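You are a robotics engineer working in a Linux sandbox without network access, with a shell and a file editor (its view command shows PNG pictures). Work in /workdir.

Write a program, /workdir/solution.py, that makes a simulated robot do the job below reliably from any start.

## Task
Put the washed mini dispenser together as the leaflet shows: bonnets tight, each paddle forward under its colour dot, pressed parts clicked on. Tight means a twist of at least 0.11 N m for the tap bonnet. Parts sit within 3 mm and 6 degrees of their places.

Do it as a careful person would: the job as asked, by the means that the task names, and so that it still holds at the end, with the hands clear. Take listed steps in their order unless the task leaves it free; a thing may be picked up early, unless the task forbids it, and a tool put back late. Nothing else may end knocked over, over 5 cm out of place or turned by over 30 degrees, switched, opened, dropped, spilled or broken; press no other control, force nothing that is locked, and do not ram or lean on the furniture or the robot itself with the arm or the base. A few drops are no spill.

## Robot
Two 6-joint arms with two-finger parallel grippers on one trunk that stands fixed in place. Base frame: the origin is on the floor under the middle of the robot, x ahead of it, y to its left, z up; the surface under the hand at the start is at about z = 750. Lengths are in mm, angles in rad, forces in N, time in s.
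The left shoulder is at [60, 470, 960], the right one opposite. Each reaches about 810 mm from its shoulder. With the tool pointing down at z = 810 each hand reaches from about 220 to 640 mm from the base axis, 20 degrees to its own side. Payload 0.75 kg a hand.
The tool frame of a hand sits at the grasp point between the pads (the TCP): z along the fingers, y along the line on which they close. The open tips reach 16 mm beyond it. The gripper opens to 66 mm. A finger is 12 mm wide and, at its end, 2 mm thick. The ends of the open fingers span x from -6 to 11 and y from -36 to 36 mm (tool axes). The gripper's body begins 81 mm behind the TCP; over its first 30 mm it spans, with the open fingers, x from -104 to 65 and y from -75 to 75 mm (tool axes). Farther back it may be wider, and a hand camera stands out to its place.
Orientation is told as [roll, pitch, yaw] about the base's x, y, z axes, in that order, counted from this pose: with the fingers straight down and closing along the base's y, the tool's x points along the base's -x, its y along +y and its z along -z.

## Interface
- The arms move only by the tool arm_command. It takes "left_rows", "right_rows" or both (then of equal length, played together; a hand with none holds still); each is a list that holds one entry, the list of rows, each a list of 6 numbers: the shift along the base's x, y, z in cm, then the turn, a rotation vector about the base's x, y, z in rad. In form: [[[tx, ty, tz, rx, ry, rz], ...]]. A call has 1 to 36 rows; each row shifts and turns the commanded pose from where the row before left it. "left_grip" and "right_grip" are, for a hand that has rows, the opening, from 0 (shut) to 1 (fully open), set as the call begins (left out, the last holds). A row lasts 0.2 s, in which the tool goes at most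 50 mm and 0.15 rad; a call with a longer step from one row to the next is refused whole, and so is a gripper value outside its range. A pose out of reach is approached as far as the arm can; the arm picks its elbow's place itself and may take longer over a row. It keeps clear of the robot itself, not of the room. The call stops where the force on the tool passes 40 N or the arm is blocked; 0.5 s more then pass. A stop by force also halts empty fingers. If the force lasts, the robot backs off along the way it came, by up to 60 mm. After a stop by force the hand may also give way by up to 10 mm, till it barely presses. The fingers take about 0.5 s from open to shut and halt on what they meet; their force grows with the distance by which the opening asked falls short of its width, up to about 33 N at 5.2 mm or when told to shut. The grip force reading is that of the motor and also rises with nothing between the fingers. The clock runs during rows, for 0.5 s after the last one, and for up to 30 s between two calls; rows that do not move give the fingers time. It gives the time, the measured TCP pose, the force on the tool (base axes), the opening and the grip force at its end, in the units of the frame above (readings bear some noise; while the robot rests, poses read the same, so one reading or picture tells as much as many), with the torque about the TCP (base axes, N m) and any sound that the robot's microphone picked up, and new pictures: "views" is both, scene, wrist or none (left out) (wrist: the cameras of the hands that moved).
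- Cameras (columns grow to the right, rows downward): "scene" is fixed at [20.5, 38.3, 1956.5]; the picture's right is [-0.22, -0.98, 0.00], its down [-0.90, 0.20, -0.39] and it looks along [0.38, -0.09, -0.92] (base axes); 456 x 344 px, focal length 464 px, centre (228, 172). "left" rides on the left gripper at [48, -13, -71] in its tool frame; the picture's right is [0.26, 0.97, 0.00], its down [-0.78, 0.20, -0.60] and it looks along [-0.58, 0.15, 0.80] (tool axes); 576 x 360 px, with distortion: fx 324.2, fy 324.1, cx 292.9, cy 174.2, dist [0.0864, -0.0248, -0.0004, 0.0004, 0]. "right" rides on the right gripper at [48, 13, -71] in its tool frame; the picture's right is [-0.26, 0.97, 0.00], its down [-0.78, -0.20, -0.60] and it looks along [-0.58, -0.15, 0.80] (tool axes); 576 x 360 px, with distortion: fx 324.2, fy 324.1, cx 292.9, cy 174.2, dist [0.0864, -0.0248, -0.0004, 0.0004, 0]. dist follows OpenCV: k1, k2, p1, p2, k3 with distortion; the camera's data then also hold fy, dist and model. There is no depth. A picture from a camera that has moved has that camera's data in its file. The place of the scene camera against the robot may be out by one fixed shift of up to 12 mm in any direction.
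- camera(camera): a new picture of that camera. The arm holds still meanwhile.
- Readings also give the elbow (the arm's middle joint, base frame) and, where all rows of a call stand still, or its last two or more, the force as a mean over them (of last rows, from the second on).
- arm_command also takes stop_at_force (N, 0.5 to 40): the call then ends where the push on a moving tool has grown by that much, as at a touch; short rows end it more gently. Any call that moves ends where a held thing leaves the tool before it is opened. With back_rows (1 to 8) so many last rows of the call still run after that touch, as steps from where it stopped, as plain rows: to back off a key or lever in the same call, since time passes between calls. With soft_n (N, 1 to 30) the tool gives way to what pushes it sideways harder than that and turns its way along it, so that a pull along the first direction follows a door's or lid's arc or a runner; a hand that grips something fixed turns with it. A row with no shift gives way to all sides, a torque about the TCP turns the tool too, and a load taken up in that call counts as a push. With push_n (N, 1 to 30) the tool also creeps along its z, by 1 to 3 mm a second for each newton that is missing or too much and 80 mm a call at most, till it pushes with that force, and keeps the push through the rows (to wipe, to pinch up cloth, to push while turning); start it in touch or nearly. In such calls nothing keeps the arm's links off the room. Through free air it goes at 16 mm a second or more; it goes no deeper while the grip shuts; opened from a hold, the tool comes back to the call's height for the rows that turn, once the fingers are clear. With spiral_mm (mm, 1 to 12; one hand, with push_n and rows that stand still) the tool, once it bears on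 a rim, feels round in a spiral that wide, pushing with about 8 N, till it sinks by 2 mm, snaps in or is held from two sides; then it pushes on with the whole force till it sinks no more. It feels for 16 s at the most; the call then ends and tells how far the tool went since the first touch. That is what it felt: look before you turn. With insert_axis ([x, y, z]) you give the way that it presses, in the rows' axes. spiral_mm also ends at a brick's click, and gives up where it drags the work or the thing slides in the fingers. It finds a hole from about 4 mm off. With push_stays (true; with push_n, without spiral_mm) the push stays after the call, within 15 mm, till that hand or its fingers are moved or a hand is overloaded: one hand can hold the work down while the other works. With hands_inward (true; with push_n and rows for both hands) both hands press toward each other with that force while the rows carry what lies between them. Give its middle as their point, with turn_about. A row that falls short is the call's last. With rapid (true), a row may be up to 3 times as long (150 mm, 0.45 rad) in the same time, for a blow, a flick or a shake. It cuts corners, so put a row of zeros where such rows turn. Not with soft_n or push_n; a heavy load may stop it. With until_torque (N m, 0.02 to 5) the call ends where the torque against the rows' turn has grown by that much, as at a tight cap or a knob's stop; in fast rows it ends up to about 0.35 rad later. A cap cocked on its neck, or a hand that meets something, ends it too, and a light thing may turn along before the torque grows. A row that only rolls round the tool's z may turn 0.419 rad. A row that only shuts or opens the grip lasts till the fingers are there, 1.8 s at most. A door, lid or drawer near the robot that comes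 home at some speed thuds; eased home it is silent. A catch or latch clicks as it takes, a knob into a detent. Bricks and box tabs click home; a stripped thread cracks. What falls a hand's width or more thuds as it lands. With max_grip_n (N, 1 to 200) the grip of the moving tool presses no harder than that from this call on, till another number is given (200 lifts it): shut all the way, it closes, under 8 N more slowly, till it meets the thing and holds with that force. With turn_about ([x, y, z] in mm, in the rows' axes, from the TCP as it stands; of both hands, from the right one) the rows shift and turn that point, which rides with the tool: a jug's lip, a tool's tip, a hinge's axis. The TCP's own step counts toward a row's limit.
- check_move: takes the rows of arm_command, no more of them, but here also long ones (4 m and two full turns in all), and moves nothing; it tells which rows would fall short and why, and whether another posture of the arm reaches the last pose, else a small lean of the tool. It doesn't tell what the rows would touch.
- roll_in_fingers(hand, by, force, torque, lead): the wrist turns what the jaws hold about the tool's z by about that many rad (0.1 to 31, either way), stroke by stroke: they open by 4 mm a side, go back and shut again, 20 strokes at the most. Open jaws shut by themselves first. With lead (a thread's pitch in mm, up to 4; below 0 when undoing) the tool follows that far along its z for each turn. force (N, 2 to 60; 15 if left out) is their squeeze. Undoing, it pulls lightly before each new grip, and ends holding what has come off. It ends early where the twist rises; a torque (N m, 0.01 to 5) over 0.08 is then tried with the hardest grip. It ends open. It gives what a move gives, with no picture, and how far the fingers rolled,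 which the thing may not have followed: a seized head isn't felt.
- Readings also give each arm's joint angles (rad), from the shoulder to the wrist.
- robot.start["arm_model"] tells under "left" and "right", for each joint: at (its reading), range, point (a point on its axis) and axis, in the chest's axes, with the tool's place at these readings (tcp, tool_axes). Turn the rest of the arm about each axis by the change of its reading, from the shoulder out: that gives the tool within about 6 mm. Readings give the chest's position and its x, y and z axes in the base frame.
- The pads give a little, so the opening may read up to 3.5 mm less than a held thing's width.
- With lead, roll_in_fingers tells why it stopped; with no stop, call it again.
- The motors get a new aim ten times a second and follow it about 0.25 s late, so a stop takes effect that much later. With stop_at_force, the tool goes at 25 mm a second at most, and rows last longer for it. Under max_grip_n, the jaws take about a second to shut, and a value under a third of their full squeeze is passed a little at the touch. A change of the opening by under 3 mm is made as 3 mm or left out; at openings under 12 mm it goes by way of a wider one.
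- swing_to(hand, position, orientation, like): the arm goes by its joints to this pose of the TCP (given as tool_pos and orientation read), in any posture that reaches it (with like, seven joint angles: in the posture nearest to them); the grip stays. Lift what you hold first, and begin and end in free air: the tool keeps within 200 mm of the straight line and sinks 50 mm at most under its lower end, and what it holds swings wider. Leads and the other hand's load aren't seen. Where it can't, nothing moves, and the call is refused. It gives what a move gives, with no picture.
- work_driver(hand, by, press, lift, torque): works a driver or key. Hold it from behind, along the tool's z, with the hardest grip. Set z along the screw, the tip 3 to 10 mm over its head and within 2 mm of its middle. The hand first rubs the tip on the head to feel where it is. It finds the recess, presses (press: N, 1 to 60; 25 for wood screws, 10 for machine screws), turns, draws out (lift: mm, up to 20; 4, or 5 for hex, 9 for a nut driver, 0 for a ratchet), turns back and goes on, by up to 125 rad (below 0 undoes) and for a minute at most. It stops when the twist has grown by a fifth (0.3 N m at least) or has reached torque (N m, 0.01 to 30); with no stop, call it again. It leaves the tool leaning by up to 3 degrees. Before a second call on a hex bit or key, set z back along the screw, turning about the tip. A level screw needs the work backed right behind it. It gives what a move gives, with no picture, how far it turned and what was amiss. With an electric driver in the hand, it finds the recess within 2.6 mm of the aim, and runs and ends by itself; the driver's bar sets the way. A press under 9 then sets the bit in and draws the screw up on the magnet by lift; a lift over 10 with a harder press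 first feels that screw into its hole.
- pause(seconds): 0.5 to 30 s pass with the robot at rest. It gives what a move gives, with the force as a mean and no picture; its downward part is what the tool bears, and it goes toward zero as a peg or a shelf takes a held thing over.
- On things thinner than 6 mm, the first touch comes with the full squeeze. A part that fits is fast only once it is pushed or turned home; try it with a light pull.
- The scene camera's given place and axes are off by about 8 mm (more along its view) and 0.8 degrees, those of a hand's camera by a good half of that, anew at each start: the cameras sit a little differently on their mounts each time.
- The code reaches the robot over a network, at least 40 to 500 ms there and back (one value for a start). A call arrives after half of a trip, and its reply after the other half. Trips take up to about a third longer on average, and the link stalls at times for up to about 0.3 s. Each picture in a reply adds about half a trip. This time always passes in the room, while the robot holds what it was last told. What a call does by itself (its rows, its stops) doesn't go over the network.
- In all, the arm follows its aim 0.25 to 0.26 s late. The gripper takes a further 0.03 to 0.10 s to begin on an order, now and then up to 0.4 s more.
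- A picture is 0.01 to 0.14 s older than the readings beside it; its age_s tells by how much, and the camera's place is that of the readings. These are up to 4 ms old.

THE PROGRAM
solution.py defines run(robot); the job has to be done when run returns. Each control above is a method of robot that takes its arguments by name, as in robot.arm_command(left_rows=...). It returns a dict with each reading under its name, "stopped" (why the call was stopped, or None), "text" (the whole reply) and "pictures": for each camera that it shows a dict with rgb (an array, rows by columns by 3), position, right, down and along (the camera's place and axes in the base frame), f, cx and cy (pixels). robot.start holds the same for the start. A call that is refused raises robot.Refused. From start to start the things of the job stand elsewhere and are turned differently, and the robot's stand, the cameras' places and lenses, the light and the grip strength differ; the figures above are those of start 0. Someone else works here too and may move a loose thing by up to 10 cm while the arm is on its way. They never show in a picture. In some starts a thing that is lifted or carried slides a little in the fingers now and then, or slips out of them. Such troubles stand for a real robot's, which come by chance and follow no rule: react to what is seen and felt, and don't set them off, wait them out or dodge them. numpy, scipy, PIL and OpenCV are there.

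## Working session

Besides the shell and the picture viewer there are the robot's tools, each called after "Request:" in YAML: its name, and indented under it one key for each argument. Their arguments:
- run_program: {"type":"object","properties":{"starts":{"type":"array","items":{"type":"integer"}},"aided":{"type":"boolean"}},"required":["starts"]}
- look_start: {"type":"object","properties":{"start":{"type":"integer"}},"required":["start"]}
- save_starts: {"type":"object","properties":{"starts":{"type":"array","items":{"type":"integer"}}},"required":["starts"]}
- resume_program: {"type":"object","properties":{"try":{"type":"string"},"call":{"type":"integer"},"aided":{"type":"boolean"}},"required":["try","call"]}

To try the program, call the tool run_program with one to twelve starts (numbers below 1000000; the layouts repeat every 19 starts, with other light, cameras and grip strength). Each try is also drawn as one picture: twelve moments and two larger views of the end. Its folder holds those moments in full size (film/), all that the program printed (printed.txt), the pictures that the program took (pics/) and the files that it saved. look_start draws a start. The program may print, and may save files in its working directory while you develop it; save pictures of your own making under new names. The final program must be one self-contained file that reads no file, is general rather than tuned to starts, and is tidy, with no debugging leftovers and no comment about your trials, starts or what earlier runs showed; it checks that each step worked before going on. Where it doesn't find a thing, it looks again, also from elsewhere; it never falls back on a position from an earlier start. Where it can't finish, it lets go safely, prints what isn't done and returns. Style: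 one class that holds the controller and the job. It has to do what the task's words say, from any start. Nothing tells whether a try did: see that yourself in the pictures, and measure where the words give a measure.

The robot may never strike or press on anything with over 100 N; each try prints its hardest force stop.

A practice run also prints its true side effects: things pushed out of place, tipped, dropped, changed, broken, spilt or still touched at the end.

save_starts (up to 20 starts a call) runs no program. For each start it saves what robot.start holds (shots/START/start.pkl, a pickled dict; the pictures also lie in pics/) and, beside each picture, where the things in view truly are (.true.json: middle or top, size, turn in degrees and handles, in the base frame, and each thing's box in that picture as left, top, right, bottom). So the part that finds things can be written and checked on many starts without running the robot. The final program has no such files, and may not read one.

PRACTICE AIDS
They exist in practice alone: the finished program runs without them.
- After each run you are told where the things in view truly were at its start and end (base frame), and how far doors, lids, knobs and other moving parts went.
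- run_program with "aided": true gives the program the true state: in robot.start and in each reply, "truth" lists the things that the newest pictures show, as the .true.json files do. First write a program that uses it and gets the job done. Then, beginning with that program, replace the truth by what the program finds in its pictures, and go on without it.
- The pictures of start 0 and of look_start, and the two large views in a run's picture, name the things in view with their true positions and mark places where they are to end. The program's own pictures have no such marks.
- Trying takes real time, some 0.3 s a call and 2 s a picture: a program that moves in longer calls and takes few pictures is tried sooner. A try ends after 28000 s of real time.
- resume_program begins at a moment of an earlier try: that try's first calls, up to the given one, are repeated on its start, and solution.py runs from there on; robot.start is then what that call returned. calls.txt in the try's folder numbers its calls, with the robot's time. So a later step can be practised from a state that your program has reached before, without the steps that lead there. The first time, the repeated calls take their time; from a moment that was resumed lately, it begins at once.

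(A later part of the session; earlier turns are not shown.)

```bash
cd /workdir; cat src/e_mov.py src/f_fnd.py
```

```text
    # ------------------------------------------------------------ moving

    def joints_for(self, arm, poses):
        """The joint readings at which the tool truly has this pose, or these."""
        own = self.state[arm.index]
        return inverse(frame(-SHOULDER[arm.name] - own[6:9] - own[9:12]) @ poses) - own[:6]

    def send(self, arm, steps, grip=None, **options):
        """One call of the arm, with its readings taken in."""
        options[arm.name + "_rows"] = [(np.array(steps) * [0.1, 0.1, 0.1, 1, 1, 1]).tolist()]
        if grip is not None:
            options[arm.name + "_grip"] = grip / 66
        try:
            self.reply = self.robot.arm_command(**options)
        except self.robot.Refused:
            self.reply = {**self.reply, "stopped": "refused"}
        self.note_joints(arm, self.read_joints(arm.name))
        arm.width = self.reply[arm.name + "_gripper_width"]
        self.fast = self.fast or any(sound in self.reply.get("heard", "") for sound in ("snap", "click"))
        if self.reply["stopped"]:
            self.restart(arm, 2.5)
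        return not self.reply["stopped"]

    @staticmethod
    def restart(arm, doubt):
        """The command is now about where the arm is."""
        arm.aim, arm.trend, arm.aim_cover = command(arm.joints), np.zeros(6), np.diag((doubt * AIM_DOUBT) ** 2)

    @staticmethod
    def adapt(arm, trend):
        """Joints that have just slid freely, each its way, tell where the commanded pose truly is."""
        def aim(change):
            return inverse(frame(change[:3]) @ forward(arm.aim)[0] @ frame(turn=change[3:]))

        rows, slid = slopes(aim, np.zeros(6)), (trend != 0) & (arm.joints[2] > JOINT_LOW[2])
        cover = arm.aim_cover + np.diag((0.06 * AIM_DOUBT) ** 2)
        gain = cover @ rows[slid].T @ inv(rows[slid] @ cover @ rows[slid].T + np.diag(SLIP[slid] ** 2))
        arm.aim = aim(gain @ np.clip(command(arm.joints, trend) - arm.aim, -0.06, 0.06)[slid])
        arm.aim_cover = cover - gain @ rows[slid] @ cover

    def drive(self, arm, aims, pace=32.0, rest=2, wait=0, **options):
        """Commands the joints through these rows of angles, easing into the last. False if it was stopped."""
        steps = [np.zeros(6)] * wait
        for first, last in zip([arm.aim, *aims], aims):
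            poses = forward(np.linspace(first, last, 9))[0]
            shift, turn = 8 * np.max([norm(step_to(a, b).reshape(2, 3), axis=1) for a, b in zip(poses, poses[1:])], axis=0)
            span = shift + 60 * turn
            count = int(max(span / pace, max(turn, norm(last - first)) / 0.135)) + 1
            shares = np.linspace(0, 1, count + 1)
            if last is aims[-1] and span > 6:
                shares = np.r_[shares[:-1], 1 - np.array([0.4, 0.12, 0]) / count]
            poses = forward(first + shares[:, None] * (last - first))[0]
            steps += [step_to(a, b) for a, b in zip(poses, poses[1:])]
        steps, arm.aim = steps + [np.zeros(6)] * rest, aims[-1]
        return all(self.send(arm, steps[at:at + 36], **options) for at in range(0, len(steps), 36))

    def follow(self, arm, path, force=None, **options):
        """Goes through rows of joint angles, each joint commanded ahead by its friction. False if it was stopped.

        A force tells that the fingertips are in touch, and how they are to push on the way.
        """
        aims, before, went = [], arm.joints, np.zeros(6)
        for joints in path:
            trend = np.where(np.abs(joints - before) > 0.4 * SLIP, np.sign(joints - before), 0)
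            push = 0 if force is None else self.leverage(arm, joints, PINCH).T @ force / STIFFNESS
            if (trend != arm.trend)[1:3].any():
                aims.append(command(before, 0.7 * trend) + push)
            aims.append(command(joints, trend) + push)
            went = np.where(trend == arm.trend, went, 0) + np.abs(joints - before)
            before, arm.trend = joints, trend
        arrived = self.drive(arm, aims, **options)
        if arrived and force is None:
            self.adapt(arm, arm.trend * (went > 3 * SLIP))
        return arrived

    def relax(self, arm):
        """Takes the push off the tool, and leaves it where it is."""
        arm.trend = np.zeros(6)
        return self.drive(arm, [command(arm.joints)], pace=8.0, rest=1)

    def leverage(self, arm, joints, point):
        """How a point of the tool shifts with each joint."""
        return slopes(lambda q: carried(forward(q)[0], point), joints + self.state[arm.index[:6]])

    def above(self, arm, tool, point, height):
        """The joint angles from which steering a point of the tool down that far gives this pose."""
        return self.lifted(arm, self.joints_for(arm, tool), point, height)

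    def lifted(self, arm, joints, point, height):
        """These joint angles, with a point of the tool taken straight up by the shoulder and the wrist."""
        joints, count = joints.copy(), int(height / 12) + 1
        for _ in range(count):
            joints[FINE] += np.linalg.solve(self.leverage(arm, joints, point)[:, FINE], height / count * UP)
        return joints

    def steer(self, arm, point, place, force=None, **options):
        """Aims a point of the tool at a place near by and no higher; in touch, to push with that force there.

        It turns few joints, as each of them sticks and slips by about a millimetre.
        """
        lever, error = self.leverage(arm, arm.joints, point), place - carried(self.where(arm), point)
        for used in ([1, 3, 4], FINE):
            change = np.zeros(6)
            change[used] = np.linalg.solve(lever[:, used], error)
            if change[1] < 1e-3:
                change[1], change[used[1:]] = 0, np.linalg.solve(lever[:2, used[1:]], error[:2])
            if abs(change[3]) < 0.009:
                break
        change = np.clip(change, -0.12, 0.12) * (np.abs(change) > [1e-3, 0, 0, 2.6e-3, 2.6e-3, 0])
        before, trend = arm.joints, np.sign(change)
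        trend[1] = 1 if change[1] or force is not None else 0.4
        change[3:5] = trend[3:5] * np.maximum(np.abs(change[3:5]) - 1.7e-3, 2.6e-3)
        aim = command(before + change, trend) + (0 if force is None else lever.T @ force / STIFFNESS)
        ready = arm.aim.copy()
        ready[1] = min(aim[1], command(before, 0.6)[1])
        aims, arm.trend = [ready, aim] if ready[1] > arm.aim[1] + 0.004 else [aim], trend
        arrived = self.drive(arm, aims, **{"pace": 3.0, **options})
        if arrived and force is None:
            self.adapt(arm, np.sign(arm.joints - before) * (np.abs(arm.joints - before) > 2.5e-3))
        return arrived

    def settle(self, arm, point, place, within=0.65, tries=5):
        """Steers through free air till the point is over the place; gives how far to the side it still is."""
        for attempt in range(tries + 1):
            error = place - carried(self.where(arm), point)
            if (norm(error[:2]) < within and error[2] > -1.5) or attempt == tries or norm(error) > 50:
                return norm(error[:2])
            self.steer(arm, point, place)

    def grip(self, arm, width, **options):
        return self.send(arm, np.zeros((1, 6)), grip=width, **options)

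    # ------------------------------------------------------------ planning

    def obstacles(self, arm, but=None, more=np.zeros((0, 3))):
        """All that the arm has to keep off, as a tree of points."""
        points = [carried(self.where(thing), thing.shape.points) for thing in self.things
                  if thing.anchor is not None and thing.parent is not arm and thing is not but]
        return cKDTree(np.vstack([*points, more]), balanced_tree=False)

    def clearances(self, arm, joints, tree, width, load=None, rise=0.0):
        """For each row of joint angles, the room to spare round the arm and its load; negative where out of reach."""
        own = self.state[arm.index]
        base = SHOULDER[arm.name] + own[6:9] + rise * UP
        tools, elbows = forward(joints + own[:6])
        body = hand_points(width)
        points = np.vstack([body, carried(arm.camera.anchor, CAMERA_POINTS)])
        gaps = np.interp(points[:, 2], [-80, -10], [4.0, 1.5])
        if load is not None:
            points, gaps = np.vstack([points, load]), np.r_[gaps, np.zeros(len(load))]
        points = carried(tools, points) + base
        wrists = tools[:, :3, 3] - HAND * tools[:, :3, 2]
        forearms = np.linspace(elbows, wrists, 8).swapaxes(0, 1) + base
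        x, z = points[..., 0], points[..., 2]
        trunk = x + np.maximum(z - 800, 0) - np.where(np.arange(len(gaps)) < len(body), 218, 170)
        plinth = np.maximum(x - 167, z - 836)
        room = np.min([tree.query(points, distance_upper_bound=25)[0], z - TABLE, trunk, plinth], axis=0) - gaps
        room = np.minimum(room.min(1), tree.query(forearms, distance_upper_bound=70)[0].min(1) - 50)
        return np.where(((joints > JOINT_LOW) & (joints < JOINT_HIGH)).all(1), np.minimum(room, 20), -99)

    def load_of(self, arm):
        held = [thing for thing in self.things if thing.parent is arm]
        if held:
            points = held[0].shape.points
            return carried(inv(self.where(arm)) @ self.where(held[0]), points[::len(points) // 500 + 1])

    def route(self, arm, goal):
        """A short and clear way by the joints to these joint angles, and the least room at its corners; or None."""
        tree = self.obstacles(arm, more=carried(self.where(self.other(arm)), PALM_POINTS))
        load, ends = self.load_of(arm), np.array([arm.joints, goal])

        def lengths(a, b):
            return norm((a[:, None] - b) * [550, 550, 350, 120, 200, 60], axis=2)

        def room(joints):
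            return self.clearances(arm, np.clip(joints, JOINT_LOW + 1e-3, JOINT_HIGH - 1e-3), tree, arm.width, load)

        def lack(joints):
            """By how much the room falls short of a margin, which is less near the ends; infinite where it won't do."""
            there, need = room(joints), np.minimum((spare - 1 + 0.1 * lengths(joints, ends)).min(1), 15)
            return np.where(there >= np.minimum(need - 3, 0.3 * need), np.maximum(need - there, 0), np.inf)

        spare, corners = room(ends), []
        for joints in ends:
            tool = forward(joints)[0]
            radial = spun(heading(tool[:3, 3]))[:3, :3]
            shifts = product((30, -15, -55, -130), (0, 90, -90), (15, 50, 115, 210, 320))
            corners += [np.maximum(inverse(frame(radial @ shift) @ tool), [-9, -9, BENT, -9, -9, -9]) for shift in shifts]
            corners += [self.lifted(arm, joints, PINCH, height) for height in (20, 45, 90, 140)]
        corners = np.clip(corners, JOINT_LOW + 0.03, JOINT_HIGH - 0.03)
        nodes = np.vstack([ends, corners[(lack(corners) < 7) & (np.abs(corners[:, 3]) < 1.3)]])
        length = lengths(nodes, nodes)
        cost, tested = 1.15 * length + 60, np.zeros(length.shape, bool)
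        for _ in range(500):
            way, toward = [0], dijkstra(cost, indices=1, return_predecessors=True)[1]
            if toward[0] < 0:
                break
            while way[-1] != 1:
                way.append(toward[way[-1]])
            legs = [leg for leg in zip(way, way[1:]) if not tested[leg]]
            if not legs:
                self.log('route', _, len(way), round(sum(cost[leg] - length[leg] for leg in zip(way, way[1:]))), spare)
                return list(nodes[way[1:]]), min([20, *room(nodes[way])[1:-1]])
            a, b = min(legs, key=lambda leg: length[leg])
            steps = np.linspace(nodes[a], nodes[b], int(length[a, b] / 18) + 3)
            short = lack(steps)
            cost[a, b] = cost[b, a] = length[a, b] + 30 + 25 * short.max()
            tested[a, b] = tested[b, a] = True
            if short.max() > 5:  # other legs that pass near the same place are likely no better
                apart = lengths(nodes, steps[short == short.max()])
                detour = (apart[:, None] + apart).min(2) - length
                cost += ~tested * (detour * (detour + 2 * length) < 70 ** 2) * 60
        self.log('route NONE', _, spare)
        return None

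    def go(self, arm, goal, **options):
        way = self.route(arm, goal)
        return way is not None and self.follow(arm, way[0], pace=np.clip(2.2 * way[1], 12, 32), **options)

    def park(self, arm):
        joints = self.joints_for(arm, frame((300, 450 * np.sign(SHOULDER[arm.name][1]), 1080)) @ tool_axes(0, 0.2))
        return norm(joints - arm.joints) < 0.2 or self.go(arm, joints)

    def travel(self, arm, goal, **options):
        """Takes an arm to these joint angles, with the other one out of its way."""
        return self.park(self.other(arm)) and self.go(arm, goal, **options)

    def glide(self, arm, goal, **options):
        """Takes the tool to a pose along a straight line."""
        here = self.where(arm)
        step = step_to(here, goal)
        shares = np.linspace(0, 1, int(max(norm(step[:3]) / 20, norm(step[3:]) / 0.1)) + 2)
        path = self.joints_for(arm, np.array([nudged(here, share * step) for share in shares]))
        return self.follow(arm, np.clip(path[1:] - path[0] + arm.joints, JOINT_LOW, JOINT_HIGH + 0.03), **options)

    def viewpoint(self, arm, target, distance, slope, azimuth, low=0.15):
        """The tool pose from which the camera sees the target between the open fingers, low by that share."""
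        mount = inv(self.where(arm)) @ self.where(arm.camera)
        ray = mount[:3, :3] @ unit(np.array([0.05 if arm is self.left else -0.05, -low, 1.0]))
        tool = tool_axes(azimuth, 0) @ spun(np.arctan2(ray[1], -ray[0]))
        tool = frame(turn=np.cross(UP, spun(azimuth)[:3, 0]) * (slope - np.arcsin(ray[2]))) @ tool
        tool[:3, 3] = target - tool[:3, :3] @ (mount[:3, 3] + distance * ray)
        return tool

    def look(self, arm, target, distance, slope, swing=0.0, low=0.15):
        """A picture of a place from about that far, that steep, and swung that far from the shoulder's side; or None."""
        azimuth, tree, load = heading(target - SHOULDER[arm.name]) + swing, self.obstacles(arm), self.load_of(arm)
        changes = sorted(product((0, 25, 50, 90, 140), (0, -8, 8, -16, -26), (0, 15, -15, 35, -35)),
                         key=lambda c: c[0] / 3 + abs(c[1]) + abs(c[2]) / 2)
        poses = [self.viewpoint(arm, target, distance + more, slope + steeper * DEG, azimuth + aside * DEG, low)
                 for more, steeper, aside in changes]
        for joints in self.joints_for(arm, np.array(poses)):
            if joints[2] > BENT and self.clearances(arm, joints[None], tree, 66, load)[0] > 12 and self.travel(arm, joints):
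                return self.snap(arm, grip=66 if load is None else None)
        return None

    # ------------------------------------------------------------ finding things

    def on_level(self, view, pixel, height):
        """Where a pixel's line of sight meets a level."""
        camera = self.where(view.arm.camera)
        ray = camera[:3, :3] @ sight(view, pixel)
        return camera[:3, 3] + ray * (height - camera[2, 3]) / min(ray[2], -0.02)

    def spot_dispenser(self, view):
        """Looks for the red dot with the blue dot beside it, and for the rest of the dispenser round them."""
        dots, blobs = np.array(list(DOTS.values())), []
        for strength in (view.tint[..., 0], view.tint[..., 1] - view.tint[..., 0]):
            _, _, stats, centres = cv2.connectedComponentsWithStats(np.uint8(strength > 0.4) & view.free)
            blobs.append(centres[(stats[:, 4] > 25) & (stats[:, 4] < 1200)])
        for pixels in product(*blobs):
            red, blue = (self.on_level(view, pixel, TABLE + dots[0, 2]) for pixel in pixels)
            yaw = heading(red - blue) - np.pi / 2
            if abs(norm(red - blue) / norm(dots[0] - dots[1]) - 1) > 0.3 or abs(yaw) > 0.8:
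                continue

            def through_dots(guess, doubt):
                points = carried(guess, dots)
                rows = pixel_slopes(view, points, guess).reshape(4, 6)
                cover = inv(inv(doubt) + rows.T @ rows)
                return Record(step=cover @ rows.T @ (pixels - project(view, points)).ravel(), cover=cover)

            before = self.state.copy(), self.cover.copy(), self.dispenser.anchor
            self.put(self.dispenser, frame((red + blue) / 2, yaw * UP) @ frame(-dots.mean(0)), doubts(60, 0.01, 0.01, 15))
            self.learn(view, self.dispenser, through_dots)
            if self.observe(view, self.dispenser, least=0.75):
                return True
            self.state, self.cover, self.dispenser.anchor = before
        return False

    def find_dispenser(self, arm):
        for y, slope, azimuth in ((-75, 35, 0), (-75, 47, 0), (-75, 41, -17), (-75, 41, 17), (-200, 41, 0), (-75, 41, 35)):
            pose = self.viewpoint(arm, np.array([200, y, 1150]), 0, slope * DEG, azimuth * DEG, low=0.3)
            if self.travel(arm, self.joints_for(arm, pose)) and self.spot_dispenser(self.snap(arm)):
                return True
        return False

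    def calibrate(self, arm, swings):
        """Pictures of the dispenser from several postures tell the arm's errors."""
        seen = 0
        for spot, distance, slope, swing in swings:
            view = self.look(arm, carried(self.where(self.dispenser), spot), distance, slope * DEG, swing * DEG)
            if view is not None and self.observe(view, self.dispenser):
                bright = view.tint[view.smooth[..., 1] > np.median(view.smooth[..., 1])]
                seen += 1
                arm.white += (np.median(bright, axis=0) - arm.white) / seen
        return seen

    def likeness(self, view, part, pixels):
        """From 0 to 1, how well the picture has the part's colour at those pixels."""
        off = norm(lookup(view.tint, pixels) - view.arm.white - part.kind.tint, axis=-1)
        grainy = np.minimum(lookup(view.grain, pixels) / part.kind.grain, 1) * lookup(view.free, pixels)
        return grainy * np.exp(-0.5 * (off / (0.09 + 0.25 * norm(part.kind.tint))) ** 2)

    def floor_under(self, part, places):
        """The height at which a part rests at these places, on a tray or on the table before and between the trays."""
        x, y = (places - self.where(self.surroundings)[:3, 3]).T[:2]
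        return np.where((x > -205) & (np.abs(y - 8) > 137), TRAY_FLOOR + part.kind.floor, TABLE)

    def sightings(self, view, part):
        """Free places on the table where the picture has the part's colour and outline, the likeliest first."""
        shape, camera = part.shape, self.where(view.arm.camera)
        into, size = inv(camera), (shape.high - shape.low)[:2].min()
        spacing = np.clip(size / 9, 2.0, 5.0)
        places = np.mgrid[-400:400:spacing, -400:400:spacing, 0:1].reshape(3, -1).T + camera[:3, 3]
        places[:, 2] = self.floor_under(part, places)
        seen = carried(into, places)
        places = places[(seen[:, 2] > 40) & (norm(seen, axis=1) < 270 + 4 * size)
                        & (lookup(view.free, project(view, seen)) > 0)]
        taken = np.vstack([carried(self.where(thing), thing.shape.points) for thing in self.things
                           if thing is not part and thing.anchor is not None and thing.parent is None])
        places = places[np.isinf(cKDTree(taken).query(places + 8 * UP, distance_upper_bound=9)[0])]
        places = places[~hidden(carried(into, places), carried(into @ self.where(self.surroundings), self.surroundings.shape.faces))]
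        found = []
        for yaw in np.arange(0, 360 / part.kind.turns, 9) if part.kind.turns else [0]:
            rest = spun(yaw * DEG)
            probes = carried(into, places[:, None] + carried(rest, part.kind.probes))
            colour = self.likeness(view, part, project(view, probes)).mean(1)
            spots, colour = places[colour > 0.4], colour[colour > 0.4]
            cells = np.unique(np.round(spots / 90), axis=0, return_inverse=True)[1].ravel()
            for group, fitting in ((spots[cells == cell], colour[cells == cell]) for cell in set(cells)):
                middle = group.mean(0)
                points, directions = outline(view, shape, into @ frame(middle) @ rest, count=25, masked=False)
                pixels = project(view, points + ((group - middle) @ into[:3, :3].T)[:, None])
                merit = edginess(view, pixels, across(view, points, directions)[1], 2.5 if size > 22 else 1.2).mean(1)
                merit *= np.sqrt(fitting)
                found += [(merit[best], frame(group[best]) @ rest) for best in np.argsort(-merit)[:40]]
        chosen = []
        for merit, pose in sorted(found, key=lambda item: -item[0]):
            if merit > 0.15 and all(norm(pose[:3, 3] - other[:3, 3]) > 10 for other in chosen) and len(chosen) < 4:
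                chosen.append(pose)
        return chosen

    def rate(self, view, part, pose, doubt):
        """The pose near this one in which a loose part fits the picture best, with its merit.

        A spring has to be told from print by the plain ground round it.
        """
        into = inv(self.where(view.arm.camera))
        axes = np.kron(np.eye(2), into[:3, :3])
        fit = match(view, part.shape, into @ pose, axes @ np.diag(doubt ** 2) @ axes.T, self.blockers(view, part))
        self.last_fit = fit
        if fit and fit.count > 0.7 * len(outline(view, part.shape, into @ pose, masked=False)[0]):
            seen = nudged(into @ pose, fit.step)
            inside, around = (project(view, carried(seen, points)) for points in (part.kind.probes, ring(17, 0)))
            if part.name != "spring" or lookup(view.grain, inside).mean() > 3.8 * np.median(lookup(view.grain, around)):
                return Record(merit=fit.share - max(0.65 - self.likeness(view, part, inside).mean(), 0), pose=inv(into) @ seen)
        return Record(merit=0, pose=pose)

    def search(self, view, part):
        """Whether the part is anywhere in the picture; if so, its estimate starts anew there.

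        The grille looks much the same one slat farther on, and its size tells how high it has fallen.
        """
        poses, grille, lost = self.sightings(view, part), part.name == "grille", part.hint is not None
        doubt = doubts(4, 4 if grille and lost else 1.5, 2, 7 if part.kind.turns else 0.1)
        if grille:
            poses = [pose @ frame((0, SLAT * count, 0)) for pose in poses[:2] for count in range(-2, 3)]
        best = best_of(self.rate(view, part, pose, doubt) for pose in poses)
        if best.merit < (0.7 if part.name == "spring" or (grille and lost) else 0.78):
            return False
        place = best.pose[:3, 3]
        level = frame((*place[:2], self.floor_under(part, place)), heading(best.pose[:2, 0]) * UP)
        self.put(part, best.pose if lost else level, doubt)
        if not self.observe(view, part):
            self.forget(part)
        return part.anchor is not None

    def survey(self, arm, spots, parts):
        """Looks at one spot after another till all these parts are found."""
        for spot in spots:
            if all(part.anchor is not None for part in parts):
                break
            view = self.look(arm, spot, 250, 62 * DEG)
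            if view is not None:
                for part in self.review(view, self.loose()):
                    self.forget(part)
                for part in parts:
                    if part.anchor is None:
                        self.search(view, part)
        return all(part.anchor is not None for part in parts)

    def shown(self, view, thing):
        """The share of a thing's outline that should show in a picture."""
        pose = inv(self.where(view.arm.camera)) @ self.where(thing)
        whole = outline(view, thing.shape, pose, masked=False)[0]
        return len(outline(view, thing.shape, pose, self.blockers(view, thing))[0]) / max(len(whole), 25)

    def review(self, view, things):
        """Corrects the estimates of those things that show well; gives the ones that aren't where they were."""
        return [thing for thing in things
                if thing.anchor is not None and self.shown(view, thing) > 0.6 and not self.observe(view, thing)]

    def loose(self):
        return [part for part in self.parts if part.parent is None]

    def forget(self, part):
        """The part isn't where it was thought to be; that place is the first to look at."""
        part.hint = np.r_[self.where(part)[:2, 3], TRAY_FLOOR]
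        part.anchor, part.parent, part.shape = None, None, part.kind.shape

    def locate(self, part):
        """Looks for a part where it last was, then all over the trays and the table before the dispenser."""
        first = self.left if part in self.parts[:4] else self.right
        spots = [(arm, carried(self.where(self.surroundings), spot)) for arm in (first, self.other(first)) for spot in SPOTS[arm.name]]
        if part.hint is not None:
            near = self.left if part.hint[1] > 130 else self.right
            spots = [(near, part.hint + [x, y, 0]) for x, y in ((0, 0), (-50, -60), (-50, 60), (60, 0))] + spots
        return any(self.survey(arm, [spot], [part]) for arm, spot in spots)

    def fitted(self):
        return [part for part in self.parts if part.parent not in (None, self.left, self.right)]

    def check_dispenser(self, view, base=None, but=None):
        """Corrects the estimates of the dispenser, which may have been nudged, and of the parts on it.

        A base is a part that counts even where little of it shows.
        """
        self.track(view, self.dispenser, doubts(5, 0, 0, 1.5), least=0.7)
        for part in self.fitted():
            if part is not but and (part is base or self.shown(view, part) > 0.6):
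                self.observe(view, part)

    def look_over(self):
        """Looks from farther off where the dispenser is now, anew if need be, and at the parts that can move on it."""
        arm, seen = self.right, False
        for spot, distance, slope, swing in OVERVIEWS:
            view = self.look(arm, carried(self.where(self.dispenser), spot), distance, slope * DEG, swing * DEG)
            if view is not None and self.track(view, self.dispenser, doubts(15, 0, 0, 5), least=0.7):
                seen = True
                for part in self.fitted():
                    if part.name in PLAY and self.shown(view, part) > 0.5:
                        self.track(view, part, PLAY[part.name], least=0.75)
        if not seen and self.find_dispenser(arm):
            self.calibrate(arm, VIEWS["right"])
```

```bash
cd /workdir; cat src/g_hnd.py
```

```text
    # ------------------------------------------------------------ handling parts

    def merits(self, arm, tools, width, tree):
        """How well the arm can take each of these tool poses, from above; minus infinity where it can't."""
        joints = self.joints_for(arm, tools)
        merit = np.full(len(tools), -np.inf)
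        able = ((joints > WORK_LOW) & (joints < WORK_HIGH)).all(1)
        if able.any():
            q = joints[able]
            room = np.minimum(self.clearances(arm, q, tree, width), self.clearances(arm, q, tree, width, rise=28) + 1)
            strain = np.maximum([1.1, 0.8, 0.75] - q[:, [2, 2, 4]], 0) @ [8, 20, 12] + np.abs(q[:, [3, 5]]) @ [1, 0.7]
            merit[able] = np.where(room > -1, np.minimum(room, 4) - strain, -np.inf)
        return merit

    def resting(self, part):
        """A loose part's pose, set level."""
        pose = self.where(part)
        return frame(carried(pose, part.kind.hold)) @ spun(heading(pose[:2, 0])) @ frame(-part.kind.hold)

    def plan(self, arm, part, start, goal):
        """The best way to take a part from one pose to another: the tool's pose at the start, and its merit."""
        kind, tree = part.kind, self.obstacles(arm, but=part)
        azimuths = [-90 * DEG, 90 * DEG] if part.name == "pan" else [-15 * DEG, 0, 15 * DEG] if kind.turns == 1 else [0]
        spins = np.array([spun(angle) for angle in np.linspace(0, 2 * np.pi, kind.turns or 24, endpoint=False)])
        starts, ends = start @ spins, goal @ spins
        own = part.shape.points[(norm(part.shape.points - kind.hold, axis=1) > 17) & (part.shape.points[:, 2] > kind.hold[2] - 3)]
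        around = cKDTree(np.vstack([tree.data, carried(start, own)]), balanced_tree=False)
        best = Record(merit=-np.inf, arm=arm, log=None)
        for azimuth, lean in product(azimuths, LEANS):
            grasp = frame(kind.hold) @ tool_axes(azimuth, lean) @ frame(-PINCH)
            there = self.merits(arm, ends @ grasp, kind.width + 7, tree)
            if there.max() > -np.inf:
                here = self.merits(arm, starts @ grasp, opening(part), around)
                merit = here.max() + there.max() - lean * (3 + 20 * lean * (kind.turns == 1)) - (arm is self.left)
                if merit > best.merit:
                    best = Record(merit=merit, arm=arm, tool=starts[here.argmax()] @ grasp, spin=spins[here.argmax()])
                    best.log = f'lean {lean / DEG:.0f} here {here.max():.1f} there {there.max():.1f} q {self.joints_for(arm, ends[there.argmax()] @ grasp)}'
        self.log('plan', arm.name, part.name, best.log)
        return best

    def best_plan(self, part, start, goal):
        return best_of(self.plan(arm, part, start, goal) for arm in (self.right, self.left))

    def holds(self, arm, part):
        return -4.5 < arm.width - part.kind.width < 2.5 and self.reply[arm.name + "_grip_force"] > 3

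    def inspect(self, view, part):
        """Whether the held part shows in the fingers, where it may have slid down or swung about the pads."""
        lever = self.foot(view.arm, part) - PINCH
        slides = np.c_[np.vstack([5 * self.where(view.arm)[2, :3], np.diag([1.5, 0.3, 1.5])]), np.zeros((4, 3))]
        swings = [np.r_[np.cross(axis, lever), axis] for axis in np.diag([3, 10, 3]) * DEG]
        doubt = np.vstack([slides, swings]) * (LEEWAY["spring"] if part.name == "spring" else 1)
        return self.holds(view.arm, part) and self.track(view, part, doubt, 0.45 if part.name == "collar" else 0.55)

    def backed(self, arm, tool, ways):
        """Joint angles with the tool drawn back and up, in the first of these ways that leaves the open hand room."""
        joints = self.joints_for(arm, np.array([raised(tool @ frame(-back * UP), up) for back, up in ways]))
        joints = np.vstack([joints[joints[:, 2] > BENT], self.above(arm, tool, PINCH, 30)])
        return joints[np.minimum(self.clearances(arm, joints, self.obstacles(arm), 66), 3).argmax()]

    def take(self, part, plan):
        """Picks a part up. False if it wasn't there, or doesn't show in the fingers."""
        arm, offset = plan.arm, inv(self.resting(part)) @ plan.tool
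        self.log('take', arm.name, part.name, round(plan.merit, 1), plan.log)
        if not self.travel(arm, self.backed(arm, plan.tool, ((32, 14), (10, 30), (0, 22))), grip=66):
            return False
        view = self.snap(arm)
        if not self.track(view, part, doubts(8, 0, 0, 8 * bool(part.kind.turns)), least=0.65):
            self.forget(part)
            return False
        self.review(view, [other for other in self.loose() if other is not part])
        tool = self.resting(part) @ offset
        self.follow(arm, [self.above(arm, tool, PINCH, 16)], grip=opening(part), pace=12.0)
        self.steer(arm, PINCH, carried(tool, PINCH) + 2 * UP)
        self.settle(arm, PINCH, carried(tool, PINCH), within=1.0, tries=2)
        self.log('at grasp', step_to(self.where(arm), tool) * DG)
        if norm(step_to(self.where(arm), tool)[:3]) < 3.8:
            self.grip(arm, 0, max_grip_n=SQUEEZE.get(part.name, 200))
        self.log('width', arm.width, self.reply[arm.name + '_grip_force'])
        if not self.holds(arm, part):
            self.withdraw(arm, opening(part))
            self.confirm(arm, part)
            return False
        if part.parent is None:
            part.origin = self.resting(part)
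        held = inv(self.where(arm)) @ self.where(part) @ plan.spin
        if not part.kind.turns:
            held = held @ spun(heading(held[1, :2]) - np.pi / 2)
        held[1, 3] -= carried(held, part.kind.hold)[1]
        part.shape, part.grasp = part.kind.pinched, held
        self.put(part, held, GRASP_DOUBT, arm)
        self.follow(arm, [self.lifted(arm, arm.joints, PINCH, 35)], pace=10.0)
        return self.inspect(self.snap(arm), part)

    def withdraw(self, arm, width):
        """Opens the fingers that far, and draws them up and back."""
        self.grip(arm, width)
        self.follow(arm, [self.backed(arm, self.where(arm), ((15, 22), (0, 32), (32, 6)))], pace=10.0)

    def release(self, arm, part, level, base=None):
        """Lets go of a part that is to rest at that level, on the table or on that thing, and has a look at it."""
        self.relax(arm)
        pose = self.resting(part)
        pose[2, 3], part.shape = level, part.kind.shape
        self.put(part, pose if base is None else inv(self.where(base)) @ pose, doubts(1.2, 0.8, 1, 1.5 if part.kind.turns else 0.1), base)
        self.withdraw(arm, part.kind.width + 14)
        return self.confirm(arm, part)

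    def confirm(self, arm, part):
        """Whether a part is about where it was left. Where it doesn't show well, more looks are taken from farther off."""
        for least, slope, turn in ((0.72, None, 4), (0.65, 55, 12), (0.55, 35, 25)):
            doubt = doubts(5, 5, 4, turn if part.kind.turns == 1 else 4 * bool(part.kind.turns)) * LEEWAY.get(part.name, 1)
            view = self.look(arm, carried(self.where(part), part.kind.hold), 200, slope * DEG) if slope else self.snap(arm, grip=66)
            if view is not None:
                if part.parent is not None:
                    self.check_dispenser(view, but=part)
                if self.track(view, part, doubt, max(least, LEAST.get(part.name, 0))):
                    return True
        self.forget(part)
        return False

    def foot(self, arm, part):
        """The held part's origin, in the tool's frame."""
        return (inv(self.where(arm)) @ self.where(part))[:3, 3]

    def tool_for(self, arm, part, pose):
        """The tool's pose that gives the held part this pose."""
        return pose @ inv(self.where(part)) @ self.where(arm)

    def best_spin(self, arm, part, pose):
        """Of the turns in which the held part looks the same, the one in which the arm can best set it there; or None."""
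        spins = np.array([spun(angle) for angle in np.linspace(0, 2 * np.pi, part.kind.turns or 36, endpoint=False)])
        merit = self.merits(arm, self.tool_for(arm, part, pose @ spins), part.kind.width + 4, self.obstacles(arm))
        self.log('spin merit', merit.max())
        return spins[merit.argmax()] if merit.max() > -np.inf else None

    def set_down(self, arm, part, pose):
        """Sets the held part on the table."""
        spin = self.best_spin(arm, part, pose)
        if spin is None or not self.travel(arm, self.above(arm, self.tool_for(arm, part, pose @ spin), self.foot(arm, part), 20)):
            return False
        for height, force in ((4, 0), (-3, 2)):
            self.steer(arm, self.foot(arm, part), pose[:3, 3] + height * UP, -force * UP)
            self.state_of('set', arm, part, pose @ spin)
        return self.release(arm, part, pose[2, 3])

    def best_tool(self, arm, spot, point, width, but=None, before=(0, 0, 0)):
        """The best tool pose that has this point of the tool at a spot, and just before that far from it; or None."""
        toward = heading(spot - SHOULDER[arm.name])
        tools = np.array([frame(spot) @ tool_axes(toward + swing, lean) @ frame(-point)
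                          for lean, swing in product(LEANS, np.arange(-60, 61, 15) * DEG)])
        tree = self.obstacles(arm, but)
        merit = np.minimum(*(self.merits(arm, poses, width, tree) for poses in (tools, frame(before) @ tools))) + 2 * np.abs(tools[:, 2, 2])
        self.log('tool merit', merit.max(), self.joints_for(arm, tools[merit.argmax()]), np.arccos(-tools[merit.argmax()][2, 2]) / DEG)
        return tools[merit.argmax()] if merit.max() > -np.inf else None

    def spare_spot(self, part, yaw=0.0, across=(-60, 110)):
        """A free place on the table before the dispenser and between the trays, where both arms reach; or None."""
        table, points = self.where(self.surroundings), carried(spun(yaw), part.shape.points[::5])
        taken = [carried(self.where(thing), thing.shape.points) for thing in self.things
                 if thing is not part and thing.anchor is not None]
        tree = cKDTree(np.vstack([*taken, carried(table, TRAYS)]), balanced_tree=False)

        def room(spot):
            return min(tree.query(carried(table, points + spot), distance_upper_bound=30)[0].min(), 30)

        def drawback(spot):
            place = carried(table, spot)
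            left, right = (norm((place - shoulder)[:2]) for shoulder in SHOULDER.values())
            cramped = 3 * max(-195 - spot[0], 0) + 3 * max(300 - place[0], 0)
            return max(left - 30, right) + cramped - np.interp(room(spot), [0, 7, 30], [0, 714, 760])

        spot = min(product(range(-220, -149, 5), range(across[0], across[1] + 1, 10), [0]), key=drawback)
        self.log('spot', part.name, spot, round(room(spot)))
        return table @ frame(spot, yaw * UP) if room(spot) > (6 if part.kind.turns else 0) else None

    def relay_spots(self, part):
        """Places from which a hand may take a part anew: before the dispenser and, for a paddle, on the emptied tray."""
        if not part.kind.turns:
            return [self.spare_spot(part)]
        spots = [self.spare_spot(part, yaw * DEG, (y, y + 40)) for yaw, y in product((-55, -25, -10, 15), (-30, 20, 70))]
        on_tray = self.where(self.surroundings) @ frame((-70, -205, TRAY_FLOOR - TABLE), -40 * DEG * UP)
        room = self.obstacles(self.right, but=part).query(carried(on_tray, part.shape.points))[0].min()
        return spots + [on_tray] * bool(part.kind.turns == 1 and room > 15)

    def free_hand(self, arm, spot=None):
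        """Sets down what the hand still holds, at that spot or else where it came from; or notes that it is gone.

        A part that has swung too far in the fingers for that is set back as it was taken, and rights itself on the tray.
        """
        def loaded():
            return part.parent is arm and (self.holds(arm, part) or 2 < arm.width < part.kind.width)

        for part in (part for part in self.parts if part.parent is arm):
            for attempt, pose in enumerate((spot, part.origin, self.spare_spot(part), part.origin)):
                if pose is not None and loaded():
                    if attempt == 3:
                        self.put(part, part.grasp, GRASP_DOUBT, arm)
                    self.set_down(arm, part, pose)
            if part.parent is arm and not loaded():
                self.forget(part)

    def relay(self, part, goal, direct):
        """Sets a part down where a hand can take it to its goal with clearly more than that merit. False if it can't."""
        onward = [(self.best_plan(part, spot, goal).merit, spot) for spot in self.relay_spots(part) if spot is not None]
        best = Record(merit=direct + 3, plan=None)
        for merit, spot in sorted(onward, key=lambda pair: -pair[0]):
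            if merit > best.merit:
                plan = self.best_plan(part, self.resting(part), spot)
                if min(merit, plan.merit + 4) > best.merit:
                    best = Record(merit=min(merit, plan.merit + 4), plan=plan, spot=spot)
        if best.plan:
            self.log('relay', best.plan.arm.name, direct, best.merit, best.spot[:3, 3] - self.where(self.surroundings)[:3, 3], heading(best.spot[:2, 0]) / DEG)
            self.free_hand(best.plan.arm, best.spot if self.take(part, best.plan) else None)
        return bool(best.plan)

    def shift(self, arm, way):
        """Slides the dispenser that far over the table, by its blue tap."""
        def spot():
            return carried(self.where(self.dispenser), TAPS["blue"] - 11 * UP)

        tool = self.best_tool(arm, spot(), PINCH, 42)
        if tool is None or not self.travel(arm, self.above(arm, tool, PINCH, 30), grip=42):
            return
        self.check_dispenser(self.snap(arm))
        self.settle(arm, PINCH, spot(), within=1.5, tries=3)
        self.grip(arm, 0, max_grip_n=200)
        start = self.where(arm)
        for _ in range(3):
            left = (start[:3, 3] + way - self.where(arm)[:3, 3]) @ unit(way)
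            if left > 3:
                self.glide(arm, frame(way) @ start, force=10 * unit(way), pace=4.0)
                self.state_of(f'shift {step_to(start, self.where(arm)) * DG} {self.true("mini disp")}', arm)
        self.relax(arm)
        went = step_to(start, self.where(arm))[:3] * [1, 1, 0]
        self.put(self.dispenser, frame(went) @ self.where(self.dispenser), doubts(5, 0.01, 0.01, 3))
        self.withdraw(arm, 46)
        self.calibrate(arm, VIEWS["right"][:3])
```

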